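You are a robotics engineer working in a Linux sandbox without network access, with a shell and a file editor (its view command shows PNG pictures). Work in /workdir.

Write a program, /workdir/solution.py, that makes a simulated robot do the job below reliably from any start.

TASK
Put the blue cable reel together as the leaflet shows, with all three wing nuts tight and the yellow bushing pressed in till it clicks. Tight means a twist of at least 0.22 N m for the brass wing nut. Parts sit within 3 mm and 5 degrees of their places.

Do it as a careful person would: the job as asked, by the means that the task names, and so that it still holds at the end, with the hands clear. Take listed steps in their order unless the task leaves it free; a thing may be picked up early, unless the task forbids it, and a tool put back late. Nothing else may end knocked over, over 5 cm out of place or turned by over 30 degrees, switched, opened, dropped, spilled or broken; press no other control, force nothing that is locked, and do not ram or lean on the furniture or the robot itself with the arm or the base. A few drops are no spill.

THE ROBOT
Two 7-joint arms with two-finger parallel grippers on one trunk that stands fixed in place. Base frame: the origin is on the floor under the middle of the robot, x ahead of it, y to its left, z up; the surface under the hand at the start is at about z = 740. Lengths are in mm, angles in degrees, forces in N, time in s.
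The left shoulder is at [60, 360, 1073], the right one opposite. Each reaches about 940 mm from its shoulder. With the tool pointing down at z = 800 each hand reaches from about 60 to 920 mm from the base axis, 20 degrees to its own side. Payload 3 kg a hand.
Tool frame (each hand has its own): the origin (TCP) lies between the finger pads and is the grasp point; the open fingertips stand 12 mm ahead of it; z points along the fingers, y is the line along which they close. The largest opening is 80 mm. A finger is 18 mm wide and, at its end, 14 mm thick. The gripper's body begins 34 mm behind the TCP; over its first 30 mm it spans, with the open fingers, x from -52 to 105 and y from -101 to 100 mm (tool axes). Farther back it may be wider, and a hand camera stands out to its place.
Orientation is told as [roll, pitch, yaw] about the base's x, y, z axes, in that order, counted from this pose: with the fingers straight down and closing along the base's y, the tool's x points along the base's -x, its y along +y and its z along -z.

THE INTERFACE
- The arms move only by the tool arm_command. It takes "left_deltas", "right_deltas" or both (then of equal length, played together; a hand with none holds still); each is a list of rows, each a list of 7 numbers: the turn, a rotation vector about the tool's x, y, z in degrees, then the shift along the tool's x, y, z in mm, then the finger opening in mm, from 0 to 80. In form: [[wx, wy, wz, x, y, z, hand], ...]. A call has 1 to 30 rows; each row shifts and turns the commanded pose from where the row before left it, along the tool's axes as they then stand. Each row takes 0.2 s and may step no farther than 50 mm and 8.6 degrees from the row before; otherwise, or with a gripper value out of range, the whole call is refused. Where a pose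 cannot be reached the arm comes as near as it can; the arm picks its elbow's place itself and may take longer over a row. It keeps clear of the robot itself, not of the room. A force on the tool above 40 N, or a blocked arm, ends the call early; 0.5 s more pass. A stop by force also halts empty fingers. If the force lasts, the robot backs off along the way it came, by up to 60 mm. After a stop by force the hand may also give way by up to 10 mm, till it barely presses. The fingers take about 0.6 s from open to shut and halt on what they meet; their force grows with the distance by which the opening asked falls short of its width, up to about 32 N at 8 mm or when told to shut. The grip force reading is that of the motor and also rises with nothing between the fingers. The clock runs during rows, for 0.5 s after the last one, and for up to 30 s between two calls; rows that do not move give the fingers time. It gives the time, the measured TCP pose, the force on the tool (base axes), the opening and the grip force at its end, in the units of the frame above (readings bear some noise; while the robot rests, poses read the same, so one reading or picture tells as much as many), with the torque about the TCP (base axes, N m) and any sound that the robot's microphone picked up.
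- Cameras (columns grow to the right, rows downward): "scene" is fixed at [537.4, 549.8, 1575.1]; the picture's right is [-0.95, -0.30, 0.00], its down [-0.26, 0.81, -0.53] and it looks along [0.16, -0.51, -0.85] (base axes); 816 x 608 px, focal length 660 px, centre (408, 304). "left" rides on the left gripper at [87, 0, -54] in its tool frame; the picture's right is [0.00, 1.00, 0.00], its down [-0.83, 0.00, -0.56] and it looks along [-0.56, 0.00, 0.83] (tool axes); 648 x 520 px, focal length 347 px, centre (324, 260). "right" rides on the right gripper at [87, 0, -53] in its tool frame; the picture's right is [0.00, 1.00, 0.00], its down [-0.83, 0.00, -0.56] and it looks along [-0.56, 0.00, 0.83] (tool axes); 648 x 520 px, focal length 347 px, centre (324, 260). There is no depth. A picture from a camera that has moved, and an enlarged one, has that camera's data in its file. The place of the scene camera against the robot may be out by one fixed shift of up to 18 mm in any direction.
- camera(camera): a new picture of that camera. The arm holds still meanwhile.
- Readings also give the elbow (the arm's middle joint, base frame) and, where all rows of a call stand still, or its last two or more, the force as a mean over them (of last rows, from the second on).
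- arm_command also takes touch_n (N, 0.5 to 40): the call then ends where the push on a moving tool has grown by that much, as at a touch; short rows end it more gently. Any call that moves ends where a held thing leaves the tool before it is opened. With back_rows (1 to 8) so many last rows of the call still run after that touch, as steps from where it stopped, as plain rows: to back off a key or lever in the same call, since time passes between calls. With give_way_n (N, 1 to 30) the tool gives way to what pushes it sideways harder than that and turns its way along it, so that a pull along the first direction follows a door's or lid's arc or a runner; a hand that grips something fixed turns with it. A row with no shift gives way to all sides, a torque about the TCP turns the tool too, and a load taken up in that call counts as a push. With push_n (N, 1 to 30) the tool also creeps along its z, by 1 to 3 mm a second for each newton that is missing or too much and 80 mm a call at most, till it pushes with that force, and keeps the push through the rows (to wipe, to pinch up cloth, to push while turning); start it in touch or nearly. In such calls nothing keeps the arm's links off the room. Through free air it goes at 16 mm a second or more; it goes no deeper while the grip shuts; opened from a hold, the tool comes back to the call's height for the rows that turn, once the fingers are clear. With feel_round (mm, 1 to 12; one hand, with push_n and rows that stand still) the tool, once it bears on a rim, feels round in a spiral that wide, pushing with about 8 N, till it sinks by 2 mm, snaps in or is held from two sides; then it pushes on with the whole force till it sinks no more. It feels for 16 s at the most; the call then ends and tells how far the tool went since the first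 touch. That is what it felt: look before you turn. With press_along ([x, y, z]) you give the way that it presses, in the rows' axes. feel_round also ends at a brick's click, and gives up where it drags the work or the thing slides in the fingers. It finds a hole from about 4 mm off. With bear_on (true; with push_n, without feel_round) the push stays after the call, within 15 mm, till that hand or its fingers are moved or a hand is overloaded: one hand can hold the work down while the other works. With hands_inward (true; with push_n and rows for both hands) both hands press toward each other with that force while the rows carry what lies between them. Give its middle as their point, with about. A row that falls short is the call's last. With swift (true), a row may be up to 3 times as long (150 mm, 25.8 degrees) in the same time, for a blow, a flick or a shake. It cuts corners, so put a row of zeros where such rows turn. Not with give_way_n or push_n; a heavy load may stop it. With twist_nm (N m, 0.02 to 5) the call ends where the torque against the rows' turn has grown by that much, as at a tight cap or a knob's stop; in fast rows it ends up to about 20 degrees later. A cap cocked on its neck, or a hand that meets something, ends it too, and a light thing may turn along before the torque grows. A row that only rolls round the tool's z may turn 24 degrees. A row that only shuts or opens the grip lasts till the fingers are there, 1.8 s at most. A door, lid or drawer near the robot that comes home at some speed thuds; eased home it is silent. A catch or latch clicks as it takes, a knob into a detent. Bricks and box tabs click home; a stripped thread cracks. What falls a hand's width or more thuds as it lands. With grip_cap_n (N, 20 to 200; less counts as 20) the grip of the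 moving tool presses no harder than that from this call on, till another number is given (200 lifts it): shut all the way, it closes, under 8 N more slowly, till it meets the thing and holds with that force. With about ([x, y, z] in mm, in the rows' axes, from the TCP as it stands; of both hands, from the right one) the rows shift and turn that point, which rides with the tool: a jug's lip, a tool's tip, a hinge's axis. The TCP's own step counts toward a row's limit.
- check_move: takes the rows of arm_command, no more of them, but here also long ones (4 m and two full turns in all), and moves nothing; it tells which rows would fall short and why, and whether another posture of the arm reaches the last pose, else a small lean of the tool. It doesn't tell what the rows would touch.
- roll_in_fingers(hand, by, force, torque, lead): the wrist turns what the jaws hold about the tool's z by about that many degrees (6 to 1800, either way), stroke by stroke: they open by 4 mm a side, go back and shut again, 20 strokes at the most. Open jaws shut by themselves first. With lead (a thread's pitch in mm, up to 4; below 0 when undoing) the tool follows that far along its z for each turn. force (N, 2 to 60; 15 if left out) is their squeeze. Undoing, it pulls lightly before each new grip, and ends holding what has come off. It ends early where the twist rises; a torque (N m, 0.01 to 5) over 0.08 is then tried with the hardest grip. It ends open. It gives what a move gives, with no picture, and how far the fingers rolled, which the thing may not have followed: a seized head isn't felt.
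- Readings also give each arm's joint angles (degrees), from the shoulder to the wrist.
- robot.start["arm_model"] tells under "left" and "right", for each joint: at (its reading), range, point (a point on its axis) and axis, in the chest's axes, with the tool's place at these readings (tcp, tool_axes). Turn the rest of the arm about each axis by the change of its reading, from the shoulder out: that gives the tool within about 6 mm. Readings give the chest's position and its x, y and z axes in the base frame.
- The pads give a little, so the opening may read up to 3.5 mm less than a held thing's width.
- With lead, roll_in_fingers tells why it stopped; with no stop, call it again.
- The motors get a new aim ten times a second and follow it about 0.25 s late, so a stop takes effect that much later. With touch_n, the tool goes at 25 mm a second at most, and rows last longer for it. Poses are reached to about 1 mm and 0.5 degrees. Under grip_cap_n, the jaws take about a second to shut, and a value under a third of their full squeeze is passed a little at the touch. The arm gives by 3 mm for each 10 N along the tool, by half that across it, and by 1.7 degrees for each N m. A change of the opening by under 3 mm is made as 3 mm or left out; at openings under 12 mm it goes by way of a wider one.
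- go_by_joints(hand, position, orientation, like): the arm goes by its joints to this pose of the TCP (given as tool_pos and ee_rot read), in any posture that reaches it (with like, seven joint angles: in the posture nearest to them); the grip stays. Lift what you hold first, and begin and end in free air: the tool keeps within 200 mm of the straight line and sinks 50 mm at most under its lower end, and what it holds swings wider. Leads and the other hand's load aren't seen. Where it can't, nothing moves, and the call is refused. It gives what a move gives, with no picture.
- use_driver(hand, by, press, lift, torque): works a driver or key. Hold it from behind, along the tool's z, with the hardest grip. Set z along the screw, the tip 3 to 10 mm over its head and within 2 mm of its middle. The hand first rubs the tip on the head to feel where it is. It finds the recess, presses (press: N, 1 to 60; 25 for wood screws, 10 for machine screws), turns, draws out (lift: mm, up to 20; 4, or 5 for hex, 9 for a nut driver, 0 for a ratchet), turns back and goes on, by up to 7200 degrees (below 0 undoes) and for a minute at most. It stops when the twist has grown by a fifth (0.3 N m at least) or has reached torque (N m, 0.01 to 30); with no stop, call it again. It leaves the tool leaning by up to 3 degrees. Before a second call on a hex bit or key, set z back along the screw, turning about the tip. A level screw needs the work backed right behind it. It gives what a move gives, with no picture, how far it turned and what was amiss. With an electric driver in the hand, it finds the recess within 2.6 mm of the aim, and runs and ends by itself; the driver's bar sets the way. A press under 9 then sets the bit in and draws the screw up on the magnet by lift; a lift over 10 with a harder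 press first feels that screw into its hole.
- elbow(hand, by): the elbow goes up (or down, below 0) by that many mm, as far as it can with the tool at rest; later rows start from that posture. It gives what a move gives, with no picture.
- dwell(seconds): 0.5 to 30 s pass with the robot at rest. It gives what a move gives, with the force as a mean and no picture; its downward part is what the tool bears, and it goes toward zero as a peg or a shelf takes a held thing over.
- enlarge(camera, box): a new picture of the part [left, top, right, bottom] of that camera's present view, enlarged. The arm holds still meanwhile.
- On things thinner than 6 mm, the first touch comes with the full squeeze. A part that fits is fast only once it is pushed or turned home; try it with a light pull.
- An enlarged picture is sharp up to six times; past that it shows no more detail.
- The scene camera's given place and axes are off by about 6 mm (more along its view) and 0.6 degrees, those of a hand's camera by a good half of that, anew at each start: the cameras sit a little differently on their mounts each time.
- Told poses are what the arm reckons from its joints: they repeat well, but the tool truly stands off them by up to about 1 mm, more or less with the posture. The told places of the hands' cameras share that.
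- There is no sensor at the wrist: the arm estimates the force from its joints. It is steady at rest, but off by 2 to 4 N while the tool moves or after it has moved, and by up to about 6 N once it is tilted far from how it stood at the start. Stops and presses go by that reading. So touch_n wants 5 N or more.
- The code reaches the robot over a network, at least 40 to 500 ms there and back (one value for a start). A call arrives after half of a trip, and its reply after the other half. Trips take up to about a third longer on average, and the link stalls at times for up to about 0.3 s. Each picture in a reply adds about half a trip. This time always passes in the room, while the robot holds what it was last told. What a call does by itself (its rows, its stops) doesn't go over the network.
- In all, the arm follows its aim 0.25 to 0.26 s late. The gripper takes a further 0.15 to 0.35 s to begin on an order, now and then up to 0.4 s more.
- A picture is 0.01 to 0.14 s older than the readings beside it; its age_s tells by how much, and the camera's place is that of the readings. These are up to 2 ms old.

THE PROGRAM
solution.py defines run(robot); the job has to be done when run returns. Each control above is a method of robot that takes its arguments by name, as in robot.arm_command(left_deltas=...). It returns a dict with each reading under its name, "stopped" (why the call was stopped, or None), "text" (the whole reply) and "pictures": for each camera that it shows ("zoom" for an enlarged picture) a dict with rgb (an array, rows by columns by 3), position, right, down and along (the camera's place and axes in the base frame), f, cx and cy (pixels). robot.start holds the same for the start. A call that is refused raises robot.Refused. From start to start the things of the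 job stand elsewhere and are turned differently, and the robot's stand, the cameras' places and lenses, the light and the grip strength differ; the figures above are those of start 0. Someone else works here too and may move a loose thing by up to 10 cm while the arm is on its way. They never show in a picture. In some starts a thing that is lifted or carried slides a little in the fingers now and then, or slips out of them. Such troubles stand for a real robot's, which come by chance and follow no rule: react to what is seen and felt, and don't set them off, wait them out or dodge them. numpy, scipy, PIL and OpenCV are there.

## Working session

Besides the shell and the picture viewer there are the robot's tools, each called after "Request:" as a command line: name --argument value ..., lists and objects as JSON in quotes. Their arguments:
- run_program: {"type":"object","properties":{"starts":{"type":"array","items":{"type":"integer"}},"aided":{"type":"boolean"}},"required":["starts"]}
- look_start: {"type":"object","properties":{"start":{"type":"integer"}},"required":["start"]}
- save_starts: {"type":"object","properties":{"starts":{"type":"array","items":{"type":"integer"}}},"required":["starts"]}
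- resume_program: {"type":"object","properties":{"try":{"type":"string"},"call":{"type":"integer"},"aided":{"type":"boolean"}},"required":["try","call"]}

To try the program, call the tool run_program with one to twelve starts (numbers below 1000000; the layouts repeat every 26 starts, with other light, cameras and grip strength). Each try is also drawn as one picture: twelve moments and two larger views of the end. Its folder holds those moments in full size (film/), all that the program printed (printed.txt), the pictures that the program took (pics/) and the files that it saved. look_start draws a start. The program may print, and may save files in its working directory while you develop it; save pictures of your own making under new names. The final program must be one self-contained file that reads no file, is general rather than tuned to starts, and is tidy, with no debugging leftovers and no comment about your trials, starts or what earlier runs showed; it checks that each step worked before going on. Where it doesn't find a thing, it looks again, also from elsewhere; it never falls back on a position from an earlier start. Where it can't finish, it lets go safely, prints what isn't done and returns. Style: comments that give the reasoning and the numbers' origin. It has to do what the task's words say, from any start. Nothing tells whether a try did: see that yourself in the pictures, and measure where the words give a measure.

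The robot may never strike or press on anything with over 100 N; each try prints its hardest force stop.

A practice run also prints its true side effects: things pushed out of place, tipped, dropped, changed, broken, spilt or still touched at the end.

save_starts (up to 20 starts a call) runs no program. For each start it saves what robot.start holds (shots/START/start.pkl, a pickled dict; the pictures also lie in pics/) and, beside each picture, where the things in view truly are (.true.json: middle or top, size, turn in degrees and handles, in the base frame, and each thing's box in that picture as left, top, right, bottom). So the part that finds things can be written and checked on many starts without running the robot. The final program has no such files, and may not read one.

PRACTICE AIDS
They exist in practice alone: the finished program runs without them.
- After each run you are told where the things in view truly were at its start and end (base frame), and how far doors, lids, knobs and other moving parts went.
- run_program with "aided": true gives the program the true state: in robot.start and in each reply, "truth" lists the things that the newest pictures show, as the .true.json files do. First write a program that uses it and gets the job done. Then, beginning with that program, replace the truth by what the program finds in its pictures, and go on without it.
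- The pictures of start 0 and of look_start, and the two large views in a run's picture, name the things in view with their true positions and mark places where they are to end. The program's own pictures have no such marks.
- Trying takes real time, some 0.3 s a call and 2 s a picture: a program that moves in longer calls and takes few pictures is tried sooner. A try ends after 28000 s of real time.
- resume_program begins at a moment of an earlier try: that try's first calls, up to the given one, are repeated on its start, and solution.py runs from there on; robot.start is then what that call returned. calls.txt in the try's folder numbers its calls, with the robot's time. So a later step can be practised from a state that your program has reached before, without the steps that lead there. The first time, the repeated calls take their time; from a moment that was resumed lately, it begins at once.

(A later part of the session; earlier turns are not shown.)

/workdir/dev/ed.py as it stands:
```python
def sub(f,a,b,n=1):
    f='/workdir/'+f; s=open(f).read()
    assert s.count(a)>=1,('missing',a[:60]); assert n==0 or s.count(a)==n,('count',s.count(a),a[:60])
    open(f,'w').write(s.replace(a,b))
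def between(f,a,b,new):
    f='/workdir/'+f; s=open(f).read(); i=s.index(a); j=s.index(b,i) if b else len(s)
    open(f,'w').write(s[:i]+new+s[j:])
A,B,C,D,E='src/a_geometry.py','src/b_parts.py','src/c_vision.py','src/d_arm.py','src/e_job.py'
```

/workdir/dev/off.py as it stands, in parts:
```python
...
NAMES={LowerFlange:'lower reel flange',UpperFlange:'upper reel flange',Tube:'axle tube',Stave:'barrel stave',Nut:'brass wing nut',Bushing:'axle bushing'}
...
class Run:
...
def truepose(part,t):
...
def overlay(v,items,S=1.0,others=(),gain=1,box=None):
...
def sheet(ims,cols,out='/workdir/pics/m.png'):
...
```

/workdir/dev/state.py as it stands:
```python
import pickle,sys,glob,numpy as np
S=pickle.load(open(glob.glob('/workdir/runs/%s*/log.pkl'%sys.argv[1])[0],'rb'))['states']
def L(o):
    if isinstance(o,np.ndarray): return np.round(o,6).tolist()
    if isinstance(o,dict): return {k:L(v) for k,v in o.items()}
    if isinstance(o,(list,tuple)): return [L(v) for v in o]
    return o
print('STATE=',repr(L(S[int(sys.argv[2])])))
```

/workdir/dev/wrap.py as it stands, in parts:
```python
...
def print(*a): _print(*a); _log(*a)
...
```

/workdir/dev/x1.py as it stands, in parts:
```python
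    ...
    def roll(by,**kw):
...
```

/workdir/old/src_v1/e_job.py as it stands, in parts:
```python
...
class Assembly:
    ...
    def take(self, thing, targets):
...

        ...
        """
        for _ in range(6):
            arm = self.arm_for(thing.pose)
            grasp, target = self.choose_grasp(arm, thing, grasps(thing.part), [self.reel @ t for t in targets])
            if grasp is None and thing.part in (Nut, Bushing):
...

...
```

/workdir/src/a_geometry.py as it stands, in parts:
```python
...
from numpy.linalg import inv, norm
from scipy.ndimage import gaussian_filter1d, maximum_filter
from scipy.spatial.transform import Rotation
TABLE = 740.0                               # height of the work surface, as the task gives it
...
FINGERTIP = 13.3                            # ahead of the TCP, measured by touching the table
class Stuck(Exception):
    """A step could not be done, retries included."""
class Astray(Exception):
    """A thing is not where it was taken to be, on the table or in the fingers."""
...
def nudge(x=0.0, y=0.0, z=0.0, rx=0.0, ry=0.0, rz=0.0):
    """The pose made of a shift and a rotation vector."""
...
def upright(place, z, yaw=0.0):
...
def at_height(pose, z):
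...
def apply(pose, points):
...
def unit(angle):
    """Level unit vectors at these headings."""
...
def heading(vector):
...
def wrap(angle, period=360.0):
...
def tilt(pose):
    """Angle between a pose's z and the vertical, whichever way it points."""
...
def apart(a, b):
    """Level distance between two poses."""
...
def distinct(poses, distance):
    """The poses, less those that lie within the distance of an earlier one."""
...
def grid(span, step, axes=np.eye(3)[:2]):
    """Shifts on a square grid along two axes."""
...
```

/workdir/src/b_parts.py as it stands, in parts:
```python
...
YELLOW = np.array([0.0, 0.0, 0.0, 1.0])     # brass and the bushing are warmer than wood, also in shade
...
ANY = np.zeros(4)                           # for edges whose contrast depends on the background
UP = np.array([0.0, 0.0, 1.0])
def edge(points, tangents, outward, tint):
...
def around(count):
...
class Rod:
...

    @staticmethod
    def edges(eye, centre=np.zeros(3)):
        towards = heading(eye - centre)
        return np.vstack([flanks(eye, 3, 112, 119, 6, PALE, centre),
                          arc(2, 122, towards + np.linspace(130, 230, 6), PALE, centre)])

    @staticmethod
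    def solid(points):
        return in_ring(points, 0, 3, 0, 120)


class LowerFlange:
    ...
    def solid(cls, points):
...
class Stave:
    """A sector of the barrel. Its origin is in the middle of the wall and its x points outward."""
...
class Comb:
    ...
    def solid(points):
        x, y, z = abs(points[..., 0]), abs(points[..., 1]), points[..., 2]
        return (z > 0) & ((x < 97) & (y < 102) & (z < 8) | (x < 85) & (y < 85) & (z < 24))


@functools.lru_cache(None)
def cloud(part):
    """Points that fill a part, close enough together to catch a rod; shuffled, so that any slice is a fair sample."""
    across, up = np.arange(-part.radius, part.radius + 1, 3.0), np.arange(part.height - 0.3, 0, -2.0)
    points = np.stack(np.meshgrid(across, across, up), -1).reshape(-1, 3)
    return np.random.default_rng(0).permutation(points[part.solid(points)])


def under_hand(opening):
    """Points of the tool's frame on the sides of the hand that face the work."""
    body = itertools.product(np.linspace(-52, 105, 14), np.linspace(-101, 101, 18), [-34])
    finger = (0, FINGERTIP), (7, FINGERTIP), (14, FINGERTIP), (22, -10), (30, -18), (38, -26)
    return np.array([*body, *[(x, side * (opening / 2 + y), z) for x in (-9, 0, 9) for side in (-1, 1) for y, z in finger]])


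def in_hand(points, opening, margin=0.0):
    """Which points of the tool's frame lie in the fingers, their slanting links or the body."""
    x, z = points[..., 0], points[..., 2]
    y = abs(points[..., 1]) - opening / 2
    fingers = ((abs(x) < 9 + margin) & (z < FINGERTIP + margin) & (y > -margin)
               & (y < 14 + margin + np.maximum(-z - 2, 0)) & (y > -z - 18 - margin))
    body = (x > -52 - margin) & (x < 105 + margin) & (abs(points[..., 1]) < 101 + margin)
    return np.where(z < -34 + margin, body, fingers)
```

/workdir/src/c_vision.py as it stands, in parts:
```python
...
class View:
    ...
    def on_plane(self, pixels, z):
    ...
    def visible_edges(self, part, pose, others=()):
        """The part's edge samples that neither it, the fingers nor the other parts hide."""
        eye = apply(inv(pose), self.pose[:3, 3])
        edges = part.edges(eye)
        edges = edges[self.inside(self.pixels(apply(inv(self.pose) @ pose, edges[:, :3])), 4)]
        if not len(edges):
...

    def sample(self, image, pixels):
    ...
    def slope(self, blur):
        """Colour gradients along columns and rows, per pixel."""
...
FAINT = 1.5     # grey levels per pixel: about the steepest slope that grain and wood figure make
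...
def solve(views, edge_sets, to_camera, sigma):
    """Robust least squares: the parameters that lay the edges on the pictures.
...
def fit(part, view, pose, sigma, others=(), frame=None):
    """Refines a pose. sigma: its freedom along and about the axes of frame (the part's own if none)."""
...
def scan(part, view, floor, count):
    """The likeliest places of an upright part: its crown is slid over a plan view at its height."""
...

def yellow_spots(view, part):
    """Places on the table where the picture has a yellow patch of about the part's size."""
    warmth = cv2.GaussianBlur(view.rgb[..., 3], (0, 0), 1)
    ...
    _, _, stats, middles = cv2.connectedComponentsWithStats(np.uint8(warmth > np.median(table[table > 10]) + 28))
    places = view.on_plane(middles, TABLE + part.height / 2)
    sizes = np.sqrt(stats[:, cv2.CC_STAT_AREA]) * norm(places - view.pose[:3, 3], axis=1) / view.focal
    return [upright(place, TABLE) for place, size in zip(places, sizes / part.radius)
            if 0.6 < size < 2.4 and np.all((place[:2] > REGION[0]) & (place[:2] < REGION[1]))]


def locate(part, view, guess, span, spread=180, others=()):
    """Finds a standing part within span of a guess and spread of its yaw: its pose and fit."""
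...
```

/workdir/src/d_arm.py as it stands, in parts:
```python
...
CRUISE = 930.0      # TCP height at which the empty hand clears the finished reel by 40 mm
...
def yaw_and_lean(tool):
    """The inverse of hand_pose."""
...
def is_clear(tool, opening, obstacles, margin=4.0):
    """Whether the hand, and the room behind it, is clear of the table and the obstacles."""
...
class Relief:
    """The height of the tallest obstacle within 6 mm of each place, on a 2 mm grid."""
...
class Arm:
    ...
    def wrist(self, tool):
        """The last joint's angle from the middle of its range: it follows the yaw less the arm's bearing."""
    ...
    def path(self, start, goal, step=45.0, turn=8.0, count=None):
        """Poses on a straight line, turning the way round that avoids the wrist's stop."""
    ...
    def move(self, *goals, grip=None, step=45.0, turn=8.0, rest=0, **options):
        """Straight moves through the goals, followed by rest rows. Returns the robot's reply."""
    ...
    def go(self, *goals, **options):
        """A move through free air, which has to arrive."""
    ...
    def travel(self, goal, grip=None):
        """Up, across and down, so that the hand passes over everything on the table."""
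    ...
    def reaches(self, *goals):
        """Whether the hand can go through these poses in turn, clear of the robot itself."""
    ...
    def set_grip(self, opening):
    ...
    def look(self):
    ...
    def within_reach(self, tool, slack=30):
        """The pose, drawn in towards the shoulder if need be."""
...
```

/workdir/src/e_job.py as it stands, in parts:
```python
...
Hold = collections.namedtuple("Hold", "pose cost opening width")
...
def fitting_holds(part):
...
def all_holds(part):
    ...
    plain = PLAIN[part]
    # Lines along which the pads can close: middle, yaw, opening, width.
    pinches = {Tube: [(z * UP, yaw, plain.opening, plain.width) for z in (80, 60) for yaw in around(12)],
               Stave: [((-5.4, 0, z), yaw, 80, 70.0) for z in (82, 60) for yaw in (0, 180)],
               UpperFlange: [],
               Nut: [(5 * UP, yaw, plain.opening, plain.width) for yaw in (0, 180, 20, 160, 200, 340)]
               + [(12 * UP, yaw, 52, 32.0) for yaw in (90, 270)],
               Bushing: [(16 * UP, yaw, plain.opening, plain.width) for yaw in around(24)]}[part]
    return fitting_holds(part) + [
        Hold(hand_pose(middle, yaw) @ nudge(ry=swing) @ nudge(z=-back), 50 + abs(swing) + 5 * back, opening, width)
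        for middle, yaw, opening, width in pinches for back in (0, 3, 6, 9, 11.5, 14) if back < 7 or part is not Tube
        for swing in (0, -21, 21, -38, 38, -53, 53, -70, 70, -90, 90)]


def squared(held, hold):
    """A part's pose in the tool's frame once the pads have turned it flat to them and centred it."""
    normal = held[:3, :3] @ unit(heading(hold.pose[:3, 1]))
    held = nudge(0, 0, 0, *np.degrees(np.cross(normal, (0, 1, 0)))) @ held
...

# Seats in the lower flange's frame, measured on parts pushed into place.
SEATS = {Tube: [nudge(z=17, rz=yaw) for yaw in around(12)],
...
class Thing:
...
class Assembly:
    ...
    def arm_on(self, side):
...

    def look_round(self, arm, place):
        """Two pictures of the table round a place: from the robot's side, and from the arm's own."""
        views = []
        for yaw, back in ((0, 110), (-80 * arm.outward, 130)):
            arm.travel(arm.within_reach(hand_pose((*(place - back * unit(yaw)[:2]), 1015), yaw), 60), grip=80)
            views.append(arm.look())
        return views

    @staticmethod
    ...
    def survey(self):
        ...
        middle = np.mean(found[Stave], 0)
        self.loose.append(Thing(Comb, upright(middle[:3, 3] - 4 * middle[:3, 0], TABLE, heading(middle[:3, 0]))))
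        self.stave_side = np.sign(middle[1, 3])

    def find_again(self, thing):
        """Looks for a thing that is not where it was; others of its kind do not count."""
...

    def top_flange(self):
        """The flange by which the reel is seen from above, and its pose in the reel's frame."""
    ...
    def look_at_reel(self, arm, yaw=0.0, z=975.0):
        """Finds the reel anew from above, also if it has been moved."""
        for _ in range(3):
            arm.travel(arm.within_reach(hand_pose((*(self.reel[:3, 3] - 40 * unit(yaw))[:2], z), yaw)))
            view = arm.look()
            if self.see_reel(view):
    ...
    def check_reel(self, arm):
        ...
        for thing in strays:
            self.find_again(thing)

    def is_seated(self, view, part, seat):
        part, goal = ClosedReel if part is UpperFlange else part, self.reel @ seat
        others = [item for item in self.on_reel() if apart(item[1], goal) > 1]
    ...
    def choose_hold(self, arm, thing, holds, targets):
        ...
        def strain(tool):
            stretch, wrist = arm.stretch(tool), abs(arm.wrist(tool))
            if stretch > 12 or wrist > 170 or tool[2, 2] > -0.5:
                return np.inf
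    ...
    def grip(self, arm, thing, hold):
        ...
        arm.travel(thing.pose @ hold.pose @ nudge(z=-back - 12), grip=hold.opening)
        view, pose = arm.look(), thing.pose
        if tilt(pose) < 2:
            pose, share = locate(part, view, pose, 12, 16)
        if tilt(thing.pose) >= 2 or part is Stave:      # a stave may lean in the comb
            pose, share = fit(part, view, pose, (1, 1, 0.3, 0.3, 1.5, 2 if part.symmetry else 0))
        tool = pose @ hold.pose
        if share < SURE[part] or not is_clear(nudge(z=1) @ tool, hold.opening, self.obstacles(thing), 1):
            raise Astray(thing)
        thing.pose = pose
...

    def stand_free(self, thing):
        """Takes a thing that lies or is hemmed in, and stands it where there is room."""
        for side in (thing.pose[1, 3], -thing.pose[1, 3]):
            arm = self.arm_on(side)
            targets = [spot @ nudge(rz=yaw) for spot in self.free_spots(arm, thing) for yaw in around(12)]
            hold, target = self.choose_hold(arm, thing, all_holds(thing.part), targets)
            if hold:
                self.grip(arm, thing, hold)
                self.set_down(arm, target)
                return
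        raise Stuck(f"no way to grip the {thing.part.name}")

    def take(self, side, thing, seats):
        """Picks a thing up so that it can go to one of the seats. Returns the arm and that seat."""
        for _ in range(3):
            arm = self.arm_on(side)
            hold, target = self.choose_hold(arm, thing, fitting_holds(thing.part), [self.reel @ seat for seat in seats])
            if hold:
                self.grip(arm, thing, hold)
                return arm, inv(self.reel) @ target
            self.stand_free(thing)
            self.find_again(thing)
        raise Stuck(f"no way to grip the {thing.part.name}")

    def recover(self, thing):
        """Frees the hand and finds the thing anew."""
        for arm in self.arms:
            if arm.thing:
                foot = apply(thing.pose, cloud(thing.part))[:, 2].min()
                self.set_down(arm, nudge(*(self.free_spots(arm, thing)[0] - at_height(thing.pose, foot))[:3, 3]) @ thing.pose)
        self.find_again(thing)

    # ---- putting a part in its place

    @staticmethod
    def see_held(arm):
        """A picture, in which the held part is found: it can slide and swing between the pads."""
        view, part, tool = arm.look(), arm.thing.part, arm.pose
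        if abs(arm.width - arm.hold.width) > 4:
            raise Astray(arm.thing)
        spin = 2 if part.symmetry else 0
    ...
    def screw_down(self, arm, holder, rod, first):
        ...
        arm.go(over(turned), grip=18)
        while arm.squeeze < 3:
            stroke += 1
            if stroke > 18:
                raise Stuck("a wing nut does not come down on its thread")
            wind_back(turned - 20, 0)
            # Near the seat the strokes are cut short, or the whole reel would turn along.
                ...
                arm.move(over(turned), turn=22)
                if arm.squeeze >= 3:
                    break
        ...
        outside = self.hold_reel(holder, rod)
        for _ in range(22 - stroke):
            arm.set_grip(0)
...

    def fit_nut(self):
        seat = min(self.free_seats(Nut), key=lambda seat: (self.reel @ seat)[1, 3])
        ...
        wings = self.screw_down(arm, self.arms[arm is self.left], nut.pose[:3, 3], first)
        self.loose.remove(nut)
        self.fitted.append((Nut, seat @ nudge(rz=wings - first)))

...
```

View /workdir/pics/m.png

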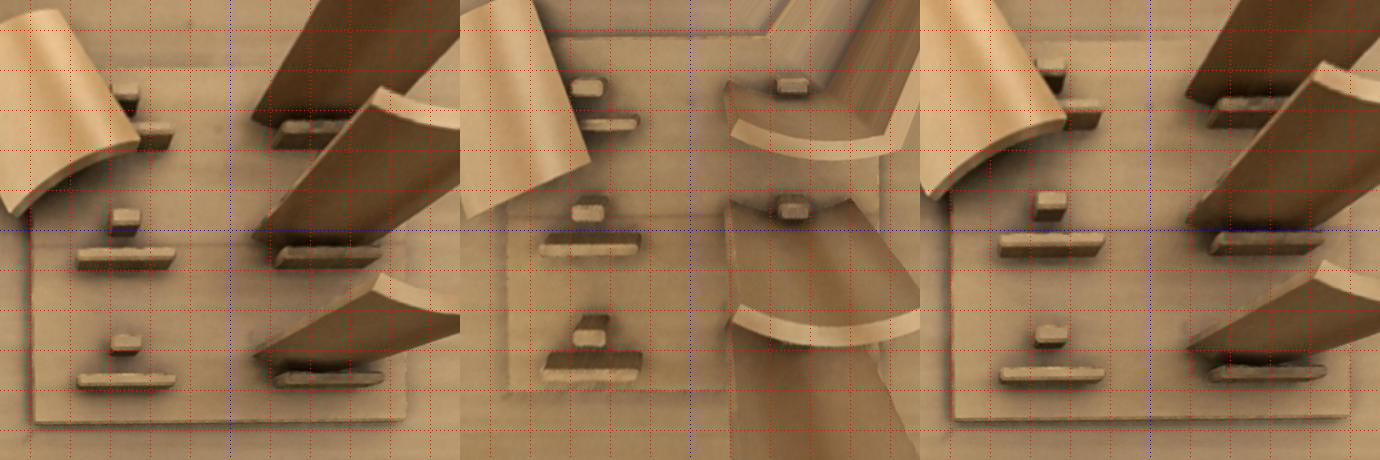

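```bash
cd /workdir && python3 - <<'E'
import sys; sys.path.insert(0,'dev')
from ed import *
between(B,'''        x, y, z = abs(points[..., 0]), abs(points[..., 1]), points[..., 2]
        return (z > 0) & ((x < 97)''',"@functools.lru_cache(None)\ndef cloud",'''        x, y, z = points[..., 0], abs(points[..., 1]), points[..., 2]
        # Each stave stands between a short post and a long bar.
        posts = (abs(wrap(x + 8.5, 63)) < 4) & (abs(y - 52) < 8) | (abs(wrap(x - 10.5, 63)) < 4) & (abs(y - 52) < 25)
        return (abs(x) < 96) & (y < 101) & (z > 0) & (z < np.where(posts, 24, 8))


''')
sub(E,"upright(middle[:3, 3] - 4 * middle[:3, 0], TABLE, heading(middle[:3, 0]))","upright(middle[:3, 3], TABLE, heading(middle[:3, 0]))")
sub(B,'''def under_hand(opening):''','''@functools.lru_cache(None)
def skin(part):
    """Points just under a part's surface, and their spacing."""
    step = max(part.radius, part.height) / 90
    across, up = np.arange(-part.radius - step, part.radius + 2 * step, step), np.arange(-step / 2, part.height + step, step)
    points = np.stack(np.meshgrid(across, across, up), -1)
    inside = part.solid(points)
    return points[inside & ~binary_erosion(inside)], step


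def outline(part, eye, count=60):
    """The edge round a part as the eye sees it, from whichever side."""
    points, step = skin(part)
    towards = eye - UP * part.height / 2
    axes = Rotation.align_vectors(towards, UP)[0].as_matrix()
    seen = (points - eye) @ axes
    cells = np.round(seen[:, :2] / seen[:, 2:] * -norm(towards) / (1.5 * step)).astype(int)
    cells -= cells.min(0) - 2
    owner = np.full(cells.max(0)[::-1] + 3, -1)
    owner[cells[:, 1], cells[:, 0]] = np.arange(len(points))
    border = max(cv2.findContours(np.uint8(owner >= 0), cv2.RETR_EXTERNAL, cv2.CHAIN_APPROX_NONE)[0], key=len)[:, 0]
    picks = np.arange(count) * len(border) // count
    tangents = (np.roll(border, 4, 0) - np.roll(border, -4, 0))[picks] @ axes[:, :2].T
    tangents /= norm(tangents, axis=1, keepdims=True) + 1e-9
    outward = np.cross(tangents, axes[:, 2])
    return edge(points[owner[border[picks, 1], border[picks, 0]]] + step * outward, tangents, outward,
                YELLOW if part in (Nut, Bushing) else ANY)


def under_hand(opening):''')
sub(A,"from scipy.ndimage import gaussian_filter1d","from scipy.ndimage import binary_erosion, gaussian_filter1d")
sub(C,'''        edges = part.edges(eye)
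''','''        # Only the stave's own model holds from all sides.
        edges = part.edges(eye) if pose[2, 2] > 0.9 or part is Stave else outline(part, eye)
''')
open(C,'a').write('''# ---------------------------------------------------------------- finding a part that has fallen

@functools.lru_cache(None)
def outlines(part):
    """The part's outline from all round, for eyes 12 degrees apart in elevation and heading."""
    return np.array([[outline(part, UP * part.height / 2 + 300 * (np.cos(rise) * direction + np.sin(rise) * UP), 36)[:, :6]
                      for direction in unit(around(30))] for rise in np.radians(np.arange(-84, 85, 12))], np.float32)


def grain(view, part, known, blur):
    """Which way the picture's edges run, as the cosine and sine of twice their normal's angle.

    Unlike gradients, these can be blurred without the two sides of a thin line cancelling. Other
    parts of the same kind are blanked out.
    """
    by_column, by_row = (slope[..., 3:] if part in (Nut, Bushing) else slope[..., :3] for slope in view.slope(1.0))
    field = np.dstack([np.sum(by_column ** 2 - by_row ** 2, -1), np.sum(2 * by_column * by_row, -1)])
    field /= np.sum(by_column ** 2 + by_row ** 2, -1, keepdims=True) + (3 * FAINT) ** 2
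    for pose in known:
        pixels = view.pixels(apply(inv(view.pose) @ pose, outline(part, apply(inv(pose), view.pose[:3, 3]))[:, :3]))
        cv2.polylines(field, [np.int32(np.clip(pixels, -1e4, 1e4))], True, (0, 0), 7)
    return cv2.GaussianBlur(field, (0, 0), blur) * np.hypot(1, blur / 1.5)


def rate(part, poses, views, fields):
    """For each of many poses, how well the part's outline lies on the edges of the pictures."""
    total = 0
    for view, field in zip(views, fields):
        to_camera = np.float32(inv(view.pose) @ poses)
        eye = -np.einsum("nij,ni->nj", to_camera[:, :3, :3], to_camera[:, :3, 3]) - UP * part.height / 2
        rise = np.degrees(np.arcsin(eye[:, 2] / norm(eye, axis=1)))
        edges = outlines(part)[np.clip(rise / 12 + 7.5, 0, 14).astype(int), np.round(heading(eye.T) / 12).astype(int)]
        turned = edges.reshape(len(poses), -1, 3) @ to_camera[:, :3, :3].transpose(0, 2, 1)
        points, tangents = turned[:, ::2] + to_camera[:, None, :3, 3], turned[:, 1::2]
        pixels = view.pixels(points)
        u, v = (tangents[..., k] * points[..., 2] - tangents[..., 2] * points[..., k] for k in (0, 1))
        found = view.sample(field, pixels) * view.inside(pixels, 1)[..., None]
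        total += np.minimum((found[..., 0] * (v * v - u * u) - found[..., 1] * 2 * u * v) / (u * u + v * v + 1e-6), 0.8).mean(1)
    return total


def hunt(part, views, places, spread, known):
    """The likeliest poses of a part that rests, in any attitude, within spread of one of the places.

    Many poses are drawn at random; the better ones are shaken and kept where that improves them,
    on ever sharper pictures.
    """
    random, middle, count = np.random.default_rng(len(views)), nudge(z=part.height / 2), 30000
    hull = cloud(part)[:300] - middle[:3, 3]

    def turns(vectors):
        poses = np.tile(np.eye(4), (len(vectors), 1, 1))
        poses[:, :3, :3] = Rotation.from_rotvec(vectors, degrees=True).as_matrix()
        return poses

    def draw():
        # Most stand or lie nearly flat, on their front or back; the others are turned anyhow.
        poses = turns(random.uniform(0, 360, (count, 1)) * UP) @ turns(
            random.choice([0, 90, 90, -90, -90, 180], (count, 1)) * (0, 1, 0) + random.normal(size=(count, 3)) * random.choice([5, 12, 50], (count, 1)))
        poses[:, :3, 3] = places[random.integers(len(places), size=count)] + random.uniform(-spread, spread, (count, 3)) * (1, 1, 0)
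        poses[:, 2, 3] -= (poses[:, 2, :3] @ hull.T).min(1)
        return poses @ inv(middle)

    fields = [grain(view, part, known, 6) for view in views]
    batches = [draw() for _ in range(1 + int(len(places) * spread ** 2 / 2500))]
    poses, scores = np.vstack(batches), np.concatenate([rate(part, batch, views, fields) for batch in batches])
    for blur, keep in ((6, 6000), (5, 2500), (3.5, 1200), (2.5, 500), (1.5, 250)):
        poses = poses[np.argsort(-scores)[:keep]]
        fields = [grain(view, part, known, blur) for view in views]
        scores = rate(part, poses, views, fields)
        for _ in range(40 - 5 * int(blur)):
            size = blur * random.uniform(0.1, 1, (keep, 1))
            shakes = turns(random.normal(size=(keep, 3)) * size * 110 / (part.radius + part.height))
            shakes[:, :3, 3] = random.normal(size=(keep, 3)) * size * 0.7
            trials = poses @ middle @ shakes @ inv(middle)
            trial_scores = rate(part, trials, views, fields)
            poses[trial_scores > scores] = trials[trial_scores > scores]
            scores = np.maximum(scores, trial_scores)
    return poses[np.argsort(-scores)], np.sort(scores)[::-1]


def fit_all(part, views, pose, others):
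    """Refines a pose in all six ways from several pictures. Returns it and the share of edges met."""
    middle = nudge(z=part.height / 2)
    for _ in range(2):
        cameras = [inv(view.pose) @ pose @ middle for view in views]
        values, share = solve(views, [view.visible_edges(part, pose, others) for view in views],
                              lambda trial, i: cameras[i] @ nudge(*trial) @ inv(middle), [3, 3, 3, 5, 5, 5 if part.symmetry else 0])
        pose = pose @ middle @ nudge(*values) @ inv(middle)
    return pose, share


''')
E
cat > dev/t6.py <<'E'
exec(open('/workdir/dev/off.py').read())
def case(R,part,ns,place,spread,floor=(740,)):
    vs=[R.view(n) for n in ns]; t0=time.time()
    ts=list({tuple(t['centre']):t for v in vs for t in v.truth if t['name']==NAMES[part]}.values())
    known=[truepose(part,t) for t in ts if t.get('tilt',0)<3 and t['centre'][2]>790 and part is Stave]
    P,sc=hunt(part,vs,np.array([(*place,z) for z in floor],float),spread,known); t1=time.time()
    mids=[p@nudge(z=part.height/2) for p in P]; out=[]; keep=[]
    for p,m,s in zip(P,mids,sc):
        if all(apart(m,k)>10 or abs(m[:3,2]@k[:3,2])<.95 or (part is Stave and m[:3,0]@k[:3,0]<.9) for k in keep):
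            keep.append(m); T,sh=fit_all(part,vs,p,[]); c=apply(T,np.array([-3.9*(part is Stave),0,part.height/2])); t=min(ts,key=lambda t:norm(c-t['centre']))
            out.append(T); print('   %.2f %.2f'%(s/len(vs),sh),c.round(),'err',(c-t['centre']).round(1),'tilt %.0f/%s'%(np.degrees(np.arccos(T[2,2])),t.get('tilt')),'xup %.2f'%T[2,0])
            if len(keep)>3: break
    print(part.name,ns,'%.0fs'%(t1-t0)); return [overlay(v,[(part,out[0])],.5) for v in vs[:4:2]]
if __name__=='__main__':
    R=Run(31); ims=[]
    ims+=case(R,Stave,(170,172,174,176),(721,119),130,(740,748))
    ims+=case(R,Stave,(209,211,213,215),(785,252),130,(740,748))
    ims+=case(R,Nut,(88,90,92,94),(612,-215),12)
    ims+=case(R,Nut,(110,112,114,116),(570,420),12)
    ims+=case(R,Bushing,(67,69,71,73),(670,-420),12)
    ims+=case(R,Tube,(150,152,154,156),(620,200),130)
    sheet(ims,4)
E
python3 dev/t6.py
```

```text
   0.75 0.87 [768. 167. 747.] err [-0.6  1.1 -0.6] tilt 90/90 xup -0.99
   0.71 0.65 [768. 166. 751.] err [-0.5  0.5  3.4] tilt 90/90 xup 0.99
stave (170, 172, 174, 176) 8s
   0.73 0.96 [722. 231. 761.] err [-0.6  0.8 -0.5] tilt 104/104 xup 0.96
   0.67 0.79 [769. 159. 747.] err [-0.4  0.5 -1.3] tilt 90/90 xup -0.99
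   0.65 0.54 [769. 162. 749.] err [0.4 3.3 1.2] tilt 90/90 xup 0.95
stave (209, 211, 213, 215) 8s
   0.62 0.74 [ 615. -212.  744.] err [-1.5 -0.6 -1.8] tilt 117/119 xup 0.11
   0.57 0.73 [ 616. -212.  744.] err [-1.3 -0.7 -2.2] tilt 125/119 xup -0.09
wing nut (88, 90, 92, 94) 3s
   0.64 0.72 [566. 418. 750.] err [-0.6  1.1  1.1] tilt 176/180 xup -0.05
wing nut (110, 112, 114, 116) 2s
   0.80 0.81 [ 674. -417.  751.] err [-1.   1.2 -0.2] tilt 3/0 xup 0.01
   0.80 0.81 [ 674. -417.  751.] err [-1.5  1.2  0.1] tilt 3/0 xup 0.01
   0.80 0.70 [ 673. -419.  760.] err [-1.7 -0.9  9.3] tilt 157/0 xup -0.28
bushing (67, 69, 71, 73) 4s
   0.67 0.93 [613. 182. 785.] err [-0.7 -0.   0.3] tilt 0/0 xup -0.00
   0.53 0.53 [727. 117. 749.] err [112.7 -64.8 -35.7] tilt 80/0 xup 0.89
axle tube (150, 152, 154, 156) 5s
```

```bash
cd /workdir && ls runs/031_start1/film; python3 -c "
from PIL import Image
import glob
fs=sorted(glob.glob('runs/031_start1/film/*'))
a=Image.open('start0/pics/000_scene.png').convert('RGB'); print(a.size, Image.open(fs[3]).size)
ims=[Image.open(f).convert('RGB') for f in (fs[2],fs[7])]
W=Image.new('RGB',(ims[0].width*2,ims[0].height)); W.paste(ims[0],(0,0)); W.paste(ims[1],(ims[0].width,0)); W.save('pics/m.png')"
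```

```text
00_0s.png
01_47s.png
02_75s.png
03_95s.png
04_122s.png
05_146s.png
06_187s.png
07_224s.png
08_281s.png
09_330s.png
10_408s.png
11_475s.png
(816, 608) (640, 400)
```

View /workdir/pics/m.png

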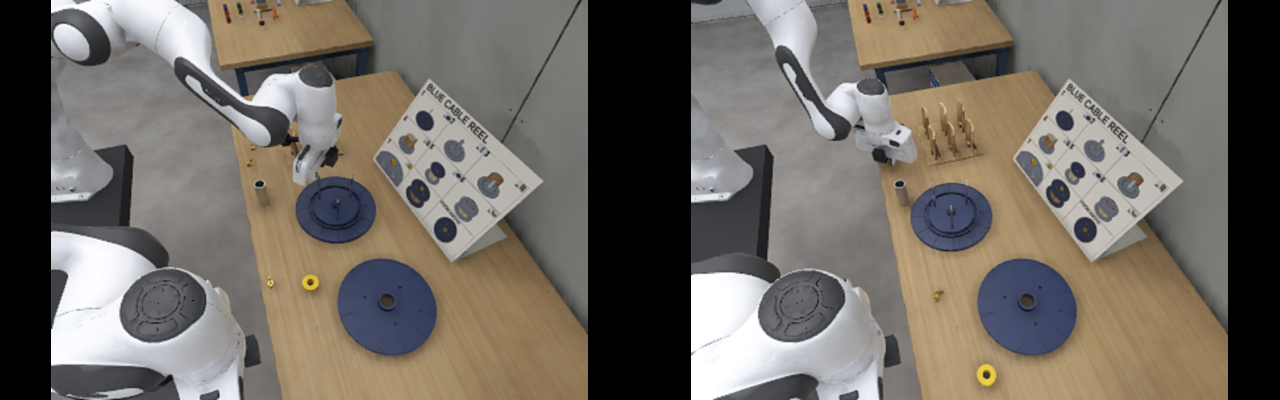

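```bash
cd /workdir && python3 - <<'E'
import sys; sys.path.insert(0,'dev')
from ed import *
sub(C,"    return poses[np.argsort(-scores)], np.sort(scores)[::-1]\n",'''    best = []
    for pose in poses[np.argsort(-scores)]:
        # A stave and the tube look the same from both ends.
        pose = pose @ end_for_end(part) if part in (Stave, Tube) and pose[2, 2] < 0 else pose
        steps = [inv(other @ middle) @ pose @ middle for other in best]
        if not any(norm(step[:3, 3]) < 8 and (step[2, 2] > 0.95 or part is Tube and step[2, 2] < -0.95)
                   if part is not Stave else norm(step[:3, 3]) < 8 and step[0, 0] > 0.9 and abs(step[2, 2]) > 0.95 for step in steps):
            best.append(pose)
    return best[:5]
''')
between(C,"    best = []\n    for pose in poses[np.argsort","def fit_all",'''    best = []
    for pose in poses[np.argsort(-scores)]:
        if len(best) < 5 and not any(alike(part, pose, other) for other in best):
            best.append(pose)
    return best


def alike(part, a, b):
    """Whether two poses of a part fill about the same room."""
    step = nudge(z=-part.height / 2) @ inv(a) @ b @ nudge(z=part.height / 2)
    along = abs(step[2, 2]) if part in (Stave, Tube) else step[2, 2]
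    across = {Stave: step[0, 0], Nut: abs(step[0, 0])}.get(part, 1)
    return norm(step[:3, 3]) < 8 and min(along, across) > 0.93


def settled(part, pose):
    """The plainest way to tell a fitted pose: top end up, and quite upright if nearly so."""
    if part in (Stave, Tube) and pose[2, 2] < 0:
        pose = pose @ end_for_end(part)
    if not part.symmetry:
        pose = pose @ nudge(rz=heading(pose[2, :2]))        # y level
    floors = TABLE + np.array([0, 8, 111])                  # table; comb or lower flange; closed reel
    floor = floors[np.argmin(abs(floors - pose[2, 3]))]
    # A small part's tilt is seen less well, and it cannot rest a little askew on a plain floor.
    if pose[2, 2] > np.cos(np.radians(12 if part.height < 25 else 1.5)) and abs(floor - pose[2, 3]) < 2.5:
        return upright(apply(pose, UP * part.height / 2), floor, heading(pose[:3, 0]))
    return pose


''')
sub(B,'''@functools.lru_cache(None)
def cloud(part):''','''def end_for_end(part):
    """The turn after which a stave or the tube is the same as before."""
    return nudge(z=part.height, rx=180)


@functools.lru_cache(None)
def cloud(part):''')
sub(C,'''def yellow_spots(view, part):
    """Places on the table where''','''def yellow_spots(view, part, floor=TABLE):
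    """Places on a floor where''')
sub(C,"places = view.on_plane(middles, TABLE + part.height / 2)","places = view.on_plane(middles, floor + part.height / 2)")
sub(C,"return [upright(place, TABLE) for place, size in zip","return [upright(place, floor) for place, size in zip")
sub(E,'''    def look_round(self, arm, place):
        """Two pictures of the table round a place: from the robot's side, and from the arm's own."""
        views = []
        for yaw, back in ((0, 110), (-80 * arm.outward, 130)):
            arm.travel(arm.within_reach(hand_pose((*(place - back * unit(yaw)[:2]), 1015), yaw), 60), grip=80)
            views.append(arm.look())
        return views
''','''    @staticmethod
    def look_round(arm, place, yaws=(0, -80), back=120, z=1015):
        """Pictures of the table round a place. At yaw 0 it is seen from the robot's side, at -90 from the arm's own."""
        views = []
        for yaw in np.multiply(yaws, arm.outward):
            arm.travel(arm.within_reach(hand_pose((*(place - back * unit(yaw)[:2]), z), yaw), 60), grip=80)
            views.append(arm.look())
        return views
''')
between(E,"    def find_again(self, thing):","    def top_flange(self):",'''    def guesses(self, thing, views, centre):
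        """Poses that the thing might have, in any attitude, within some 140 mm of a place."""
        part, others = thing.part, self.obstacles(thing)
        if part is UpperFlange:
            # It is too broad to rest other than nearly level: low down, or on the staves or rods.
            return [locate(part, view, guess, 10)[0] for view in views[:2] for floor in (0, 12, 100, 114)
                    for guess in scan(part, view, TABLE + floor, 2) if floor < 50 or apart(guess, self.reel) < 100]
        known = [pose for kind, pose in others if kind is part]
        if part in (Nut, Bushing):
            spots = [spot for floor in (TABLE, TABLE + 111) for spot in distinct([spot for view in views for spot in yellow_spots(view, part, floor)], 12)
                     if (floor > TABLE) == (apart(spot, self.reel) < 120) and apart(spot, nudge(*centre)) < 200]
            spots = [spot for spot in spots if all(apart(spot, pose) > 15 for kind, pose in others if kind in (Nut, Bushing))]
            return [pose for spot in spots for pose in hunt(part, views, spot[None, :3, 3], 10, [])]
        places = grid(120, 40) + (*centre, TABLE)
        relief = Relief([item for item in others if item[0] in (LowerFlange, UpperFlange, Comb)])
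        raised = places + np.outer(np.minimum(relief.heights[relief.cells(places)] - TABLE, 16), UP)
        return hunt(part, views, np.unique(np.vstack([places, raised]), axis=0), 20, known)

    def find_again(self, thing):
        """Looks for a thing that is not where it was: there first, then all round. It may have fallen over."""
        part, others = thing.part, self.obstacles(thing)
        for shift in ((0, 0), (0, 0), *170 * unit(around(6) + 30)[:, :2]):
            centre = np.clip(thing.pose[:2, 3] + shift, (620, -450), (840, 450))
            views = self.look_round(self.arm_on(centre[1]), centre, (40, -35, -110, -185), 55, 970)
            near = [item for item in others if apart(item[1], nudge(*centre)) < 330 and item[0] is not Comb]
            fits = [fit_all(part, views, guess, near) for guess in self.guesses(thing, views, centre)]
            for pose, share in sorted(fits, key=lambda item: -item[1] - 0.03 * item[0][2, 2]):
                if share > FOUND[part] and not any(alike(part, pose, other) for kind, other in others if kind is part):
                    thing.pose = settled(part, pose)
                    return
        raise Stuck(f"lost the {part.name}")

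''')
sub(E,"# Seats in the lower flange's frame",'''FOUND = {UpperFlange: 0.7, Tube: 0.66, Stave: 0.7, Nut: 0.55, Bushing: 0.6}     # the same, of several pictures at once

# Seats in the lower flange's frame''')
between(E,"    # Lines along which the pads can close","def squared(",'''    # Lines along which the pads can close: middle, yaw, opening, width.
    pinches = {Tube: [(z * UP, yaw, plain.opening, plain.width) for z in (80, 55) for yaw in around(12)],
               Stave: [((-5.4, 0, z), yaw, 80, 70.0) for z in (84, 66, 48) for yaw in (0, 180)]
               + [(Stave.axis + 71.5 * unit(offset) + 88 * UP, offset + yaw, 22, plain.width) for offset in (0, -18, 18) for yaw in (-90, 90)],
               UpperFlange: [],
               Nut: [(5 * UP, yaw, plain.opening, plain.width) for yaw in (0, 180, 20, 160, 200, 340)]
               + [(14 * UP, yaw, 50, 33.0) for yaw in (90, 270)],
               Bushing: [(16 * UP, yaw, plain.opening, plain.width) for yaw in around(24)]}[part]
    holds = fitting_holds(part) + [
        Hold(hand_pose(middle, yaw) @ nudge(ry=swing) @ nudge(z=-back), 50 + abs(swing) + 5 * back, opening, width)
        for middle, yaw, opening, width in pinches for back in (0, 3, 6, 9, 11.5) if back < 7 or part is not Tube
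        for swing in (0, *np.outer((21, 38, 53, 70, 90, 105, 130, 160), (-1, 1)).flat) if abs(swing) <= 90 or part.height < 25]
    return holds + [hold._replace(pose=end_for_end(part) @ hold.pose) for hold in holds if part in (Stave, Tube)]


''')
between(E,"    def stand_free(self, thing):","    def take(self, side",'''    def stand_free(self, thing):
        """Stands a thing that lies or is hemmed in where there is room, or gets it a step nearer to that."""
        part = thing.part
        standing = [np.eye(4), end_for_end(part)] if part in (Stave, Tube) else [np.eye(4)]
        # A wing nut on its side rests on its hub and its wings' tips.
        lying = {Stave: [nudge(ry=90), nudge(ry=-90)], Tube: [nudge(ry=90)], Nut: [nudge(rx=119), nudge(rx=-119)]}.get(part, [])
        for attitudes, side in itertools.product((standing, lying), (thing.pose[1, 3], -thing.pose[1, 3])):
            arm = self.arms[int(side < 0)]
            spots = self.free_spots(arm, thing)
            if part.height < 25 and self.seats(UpperFlange) and attitudes is standing:
                # Beside so low a part the hand can lean far enough only on the brink of the reel.
                spots += [nudge(*95 * unit(angle * arm.outward)) @ upright(self.reel[:3, 3], TABLE + 111) for angle in (60, 100, 140)]
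            rests = [nudge(z=-apply(turn, cloud(part))[:, 2].min()) @ nudge(*-apply(turn, UP * part.height / 2)[:2]) @ turn for turn in attitudes]
            targets = [spot @ nudge(rz=yaw) @ rest for spot in spots for yaw in around(12) for rest in rests]
            hold, target = self.choose_hold(arm, thing, all_holds(part), targets)
            if hold:
                self.grip(self.arm_on(side), thing, hold)
                self.set_down(arm, target)
                return
        self.drag_free(thing)

    def drag_free(self, thing):
        """Slides a thing that leaves no room for the fingers, with their tips pressed on top of it."""
        obstacles = self.obstacles(thing)
        relief, points = Relief(obstacles), apply(thing.pose, cloud(thing.part))
        middle = points.mean(0)
        top = (*middle[:2], points[norm(points[:, :2] - middle[:2], axis=1) < 15, 2].max() + FINGERTIP)

        def crowding(shifts):
            moved = points[:300] + shifts[:, None]
            return np.clip(relief.heights[relief.cells(moved)] - moved[..., 2], 0, 10).mean()

        # What counts is how much it runs into on the way, and how much is round it at the end.
        ways = [length * unit(angle) for length in (35, 70, 110) for angle in around(16) if (middle + length * unit(angle))[0] > 590]
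        for way in sorted(ways, key=lambda way: 3 * crowding(np.linspace(0, way, 8)) + crowding(way + grid(30, 15) - 8 * UP) + norm(way) / 500):
            arm = self.arms[int(middle[1] < 0)]
            for tool in sorted((hand_pose(top, yaw) for yaw in around(24)), key=lambda tool: abs(arm.wrist(tool))):
                if (all(is_clear(nudge(*shift) @ tool, 14, obstacles, 2) for shift in (0 * way, way / 2, way, 60 * UP))
                        and arm.reaches(at_height(tool, CRUISE), tool, nudge(*way) @ tool)):
                    self.arm_on(middle[1]).travel(nudge(z=12) @ tool, grip=14)
                    arm.move(nudge(z=-8) @ tool, step=3, touch_n=5)
                    arm.move(nudge(*way) @ arm.aim, step=6, push_n=6)
                    arm.rise()
                    thing.pose = nudge(*way) @ thing.pose
                    return
        raise Stuck(f"no way to grip the {thing.part.name}")

''')
sub(E,'''        for _ in range(3):
            arm = self.arm_on(side)
            hold, target = self.choose_hold(arm, thing, fitting_holds''','''        for _ in range(6):
            arm = self.arm_on(side)
            hold, target = self.choose_hold(arm, thing, fitting_holds''')
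sub(E,"if stretch > 12 or wrist > 170 or tool[2, 2] > -0.5:","if stretch > 12 or wrist > 170 or tool[2, 2] > -0.15:")
between(E,"        view, pose = arm.look(), thing.pose\n","        tool = pose @ hold.pose\n",'''        view, pose = arm.look(), thing.pose
        if pose[2, 2] > 0.9995:
            pose, share = locate(part, view, pose, 12, 16)
            if part is Stave:       # it may lean in the comb
                pose, share = fit(part, view, pose, (1, 1, 0.3, 0.3, 1.5, 2))
        else:
            pose, share = fit(part, view, pose, (1, 1, 0.3, 0.3, 0.3, 1), frame=nudge(*apply(pose, UP * part.height / 2)))
''')
sub(E,'''        self.find_again(thing)

    # ---- putting''','''        self.find_again(thing)
        self.look_at_reel(self.arm_on(thing.pose[1, 3]))

    # ---- putting''')
# nut: free run bounded
sub(E,'''        while arm.squeeze < 3:
            stroke += 1
            if stroke > 18:
                raise Stuck("a wing nut does not come down on its thread")
''','''        while arm.squeeze < 2.5 and stroke < 12:
            stroke += 1
''')
sub(E,"                if arm.squeeze >= 3:","                if arm.squeeze >= 2.5:")
between(E,"        for _ in range(22 - stroke):","    def fit_nut(self):",'''        tight = False
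        for _ in range(20 - stroke):
            arm.set_grip(0)
            goal, twist = (min(turned + to_go, 210), 0.8) if to_go > 0 else (210, 0.45)
            if arm.width > 2:
                tight = arm.move(over(goal, 2.5), turn=6, twist_nm=twist)["stopped"]
            if tight or arm.width <= 2:
                break
            arm.set_grip(24)
            turned, to_go = goal, to_go - (goal - turned)
            if turned > 190:
                turned -= 180
                wind_back(goal, turned, 2.5)
        arm.set_grip(24)
        arm.rise()
        holder.go(nudge(z=15) @ holder.aim, outside)
        return yaw_and_lean(arm.pose)[0] if tight else None

''')
sub(E,'''        self.loose.remove(nut)
''','''        if wings is None:
            raise Astray(nut)
        self.loose.remove(nut)
''')
E
python3 dev/state.py 031 256 | cut -c1-100; grep -n "drop<exp\|views<" runs/031_start1/log.txt | sed -n '1,3p'; grep -c . runs/031_start1/calls.txt
```

```text
STATE= {'name': 'dropped', 'reel': [[0.945693, -0.32506, 0.0, 711.011648], [0.32506, 0.945693, 0.0, 
57:62 r drop<experiment [ 641.7 -411.1  854.7] y59.8 l55.0 f [ 2.1 -0.9 -0.8] m0.24 w 40.9 g 34.0 q7 -72 t153 r144 
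58:63 r drop<experiment [ 636.5 -491.5  855.3] y59.8 l55.0 f [-0.8 -1.7  0.9] m0.16 w 65.0 g 0.1 q7 -76 t155 r145 
59:64 r views<drop [ 636.9 -491.1  982.8] y59.9 l54.8 f [ 1.5 -0.8  0.8] m0.28 w 65.0 g 0.0 q7 -70 t156 r146 
256
```

```bash
cd /workdir && cat dev/mock.py | head -30 && cat > dev/t7.py <<'E'
exec(open('/workdir/dev/off.py').read())
class Rb:
    start={s+k:v for s,y in(('left',400),('right',-400)) for k,v in(('_tool_pos',[480,y,1000]),('_ee_rot',[0,0,0]),('_grip_width',80),('_grasp_force',0),('_force',[0,0,0]))}
Arm.reaches=lambda s,*a: True
def rest(part,xy,yaw,turn,floor=740):
    T=nudge(rz=yaw)@turn; return nudge(*xy,floor)@nudge(z=-apply(T,cloud(part))[:,2].min())@nudge(*-apply(T,UP*part.height/2)[:2])@T
def trial(name,part,pose,closed=False,comb=6):
    job=Assembly(Rb); job.reel=upright((710,10),740,20); C=upright((786,329),740)
    job.loose=[Thing(Comb,C)]+[Thing(Stave,C@nudge(x,y,8)) for x in(63,0,-63) for y in(52,-52)][:comb]
    job.fitted=[(Tube,SEATS[Tube][0])]+[(Stave,s) for s in SEATS[Stave][:6-comb]]+[(UpperFlange,SEATS[UpperFlange][0])]*closed
    th=Thing(part,settled(part,pose)); job.loose.append(th); out=[]
    def grip(arm,t,h): out.append('%s pick lean %.0f w%.0f cost %.0f'%(arm.side[0],tilt(t.pose@h.pose),h.width,h.cost)); job.h=h
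    def sd(arm,T): out.append('-> %s z2 %.2f lean %.0f;'%(T[:3,3].round(),T[2,2],tilt(T@job.h.pose))); th.pose=settled(part,T)
    job.grip,job.set_down=grip,sd; job.arm_on=lambda s: job.arms[int(s<0)]
    Arm.travel=Arm.rise=lambda *a,**k: None
    Arm.move=lambda s,*a,**k: out.append('drag') if 'push_n' in k else None
    t0=time.time()
    try:
        for _ in range(4):
            job.stand_free(th)
            if th.pose[2,2]>.99: break
    except Stuck as e: out.append(str(e))
    print(name,*out,'%.0fs'%(time.time()-t0))
if __name__=='__main__':
    trial('free cvx',Stave,rest(Stave,(600,250),30,nudge(ry=-90)),comb=3)
    trial('gap ccv',Stave,rest(Stave,(769,166),70,nudge(ry=90)),comb=5)
    trial('gap ccv',Stave,rest(Stave,(769,166),70,nudge(ry=90)),comb=0)
    trial('gap cvx',Stave,rest(Stave,(740,180),0,nudge(ry=-90)),comb=0)
    trial('tube',Tube,rest(Tube,(600,160),50,nudge(ry=90)))
    trial('nut side',Nut,rest(Nut,(600,-200),50,nudge(rx=119)),True,0)
    trial('nut over',Nut,rest(Nut,(600,-200),50,nudge(rx=180)),True,0)
    trial('bush side',Bushing,rest(Bushing,(600,-200),50,nudge(rx=80)),True,0)
    trial('bush over',Bushing,rest(Bushing,(600,-200),50,nudge(rx=180)),True,0)
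E
python3 dev/t7.py
```

```text
# kinematic stand-in for the robot: catches plain errors and shows the planned routes
import sys,glob,json,time,pickle
exec(''.join(open(f).read() for f in sorted(glob.glob('/workdir/src/[a-e]*.py'))))
np.set_printoptions(precision=0,suppress=True,linewidth=200)
N={'lower reel flange':LowerFlange,'upper reel flange':UpperFlange,'axle tube':Tube,'barrel stave':Stave,'brass wing nut':Nut,'axle bushing':Bushing}
class Mock:
    def __init__(s,n):
        s.T={'left':hand_pose((602,280,992),0),'right':hand_pose((623,-187,1018),0)}; s.w={'left':80,'right':80}; s.start=s.reply(); s.t=0; s.turn=0
        s.truth=json.load(open('/workdir/shots/%d/pics/000_scene.true.json'%n))['things']
    def reply(s,text='',stopped=None,g=0):
        r=dict(text=text,stopped=stopped)
        for k,T in s.T.items():
            r[k+'_tool_pos']=T[:3,3]; r[k+'_ee_rot']=Rotation.from_matrix((T@DOWN)[:3,:3]).as_euler('xyz',degrees=True); r[k+'_grip_width']=s.w[k]; r[k+'_grasp_force']=g; r[k+'_force']=[0,0,0]
        return r
    def arm_command(s,**kw):
        side='left' if 'left_deltas' in kw else 'right'; rows=kw[side+'_deltas']; f=sys._getframe(); names=[]; loc={}
        while f: names.append(f.f_code.co_name); loc={**f.f_locals,**loc}; f=f.f_back
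        for r in rows:
            assert norm(r[3:6])<=50 and (norm(r[:3])<=8.6 or norm(r[:2])<.1 and norm(r[:3])<=24 and norm(r[3:6])<1),(r,names)
            s.T[side]=s.T[side]@nudge(*r[3:6],*r[:3]); s.t+=.2
        s.t+=.8; w=rows[-1][6]; arm=loc['arm'] if 'arm' in loc else None
        if w==0 and 'hold_reel' not in names and 'screw_down' not in names: w=loc['hold'].width if 'grip' in names else arm.hold.width if arm.thing else 6
        s.w[side]=w; stop=None;g=0
        if 'lower' in names and loc['goal'][2,3]<loc['tool'][2,3]: s.T[side][2,3]+=4+(6 if 'start_nut' in names else 0); stop='touch'
        if 'hold_reel' in names and 'touch_n' in kw: stop='touch'
        if 'screw_down' in names and 'stroke' in loc: g=max(0,(loc['stroke']-12)*180+loc['turned']-100)/7; stop='twist' if 'twist_nm' in kw else stop
        return s.reply('snap',stop,g)
    def check_move(s,**kw): return dict(text='')
class V:
    def __init__(s,arm): s.tool=arm.pose
free cvx l pick lean 0 w70 cost 198 -> [630. 229. 749.] z2 0.00 lean 0; l pick lean 0 w70 cost 198 -> [630. 229. 749.] z2 0.00 lean 0; l pick lean 0 w70 cost 198 -> [630. 229. 749.] z2 0.00 lean 0; l pick lean 0 w70 cost 198 -> [630. 229. 749.] z2 0.00 lean 0; 5s
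gap ccv l pick lean 0 w70 cost 170 -> [582. 311. 743.] z2 0.00 lean 0; l pick lean 37 w70 cost 160 -> [606. 465. 739.] z2 1.00 lean 53; 2s
gap ccv l pick lean 0 w70 cost 170 -> [630. 229. 743.] z2 0.00 lean 0; l pick lean 37 w70 cost 160 -> [606. 465. 835.] z2 -1.00 lean 53; 2s
gap cvx drag l pick lean 0 w70 cost 198 -> [647. 441. 749.] z2 0.00 lean 0; l pick lean 0 w70 cost 198 -> [647. 441. 749.] z2 0.00 lean 0; l pick lean 0 w70 cost 198 -> [647. 441. 749.] z2 0.00 lean 0; 6s
tube l pick lean 37 w32 cost 133 -> [600. 255. 831.] z2 -1.00 lean 53; 1s
nut side drag drag drag drag 6s
nut over drag drag drag drag 10s
bush side r pick lean 42 w39 cost 118 -> [758. -72. 849.] z2 1.00 lean 38; 1s
bush over drag drag drag drag 10s
```

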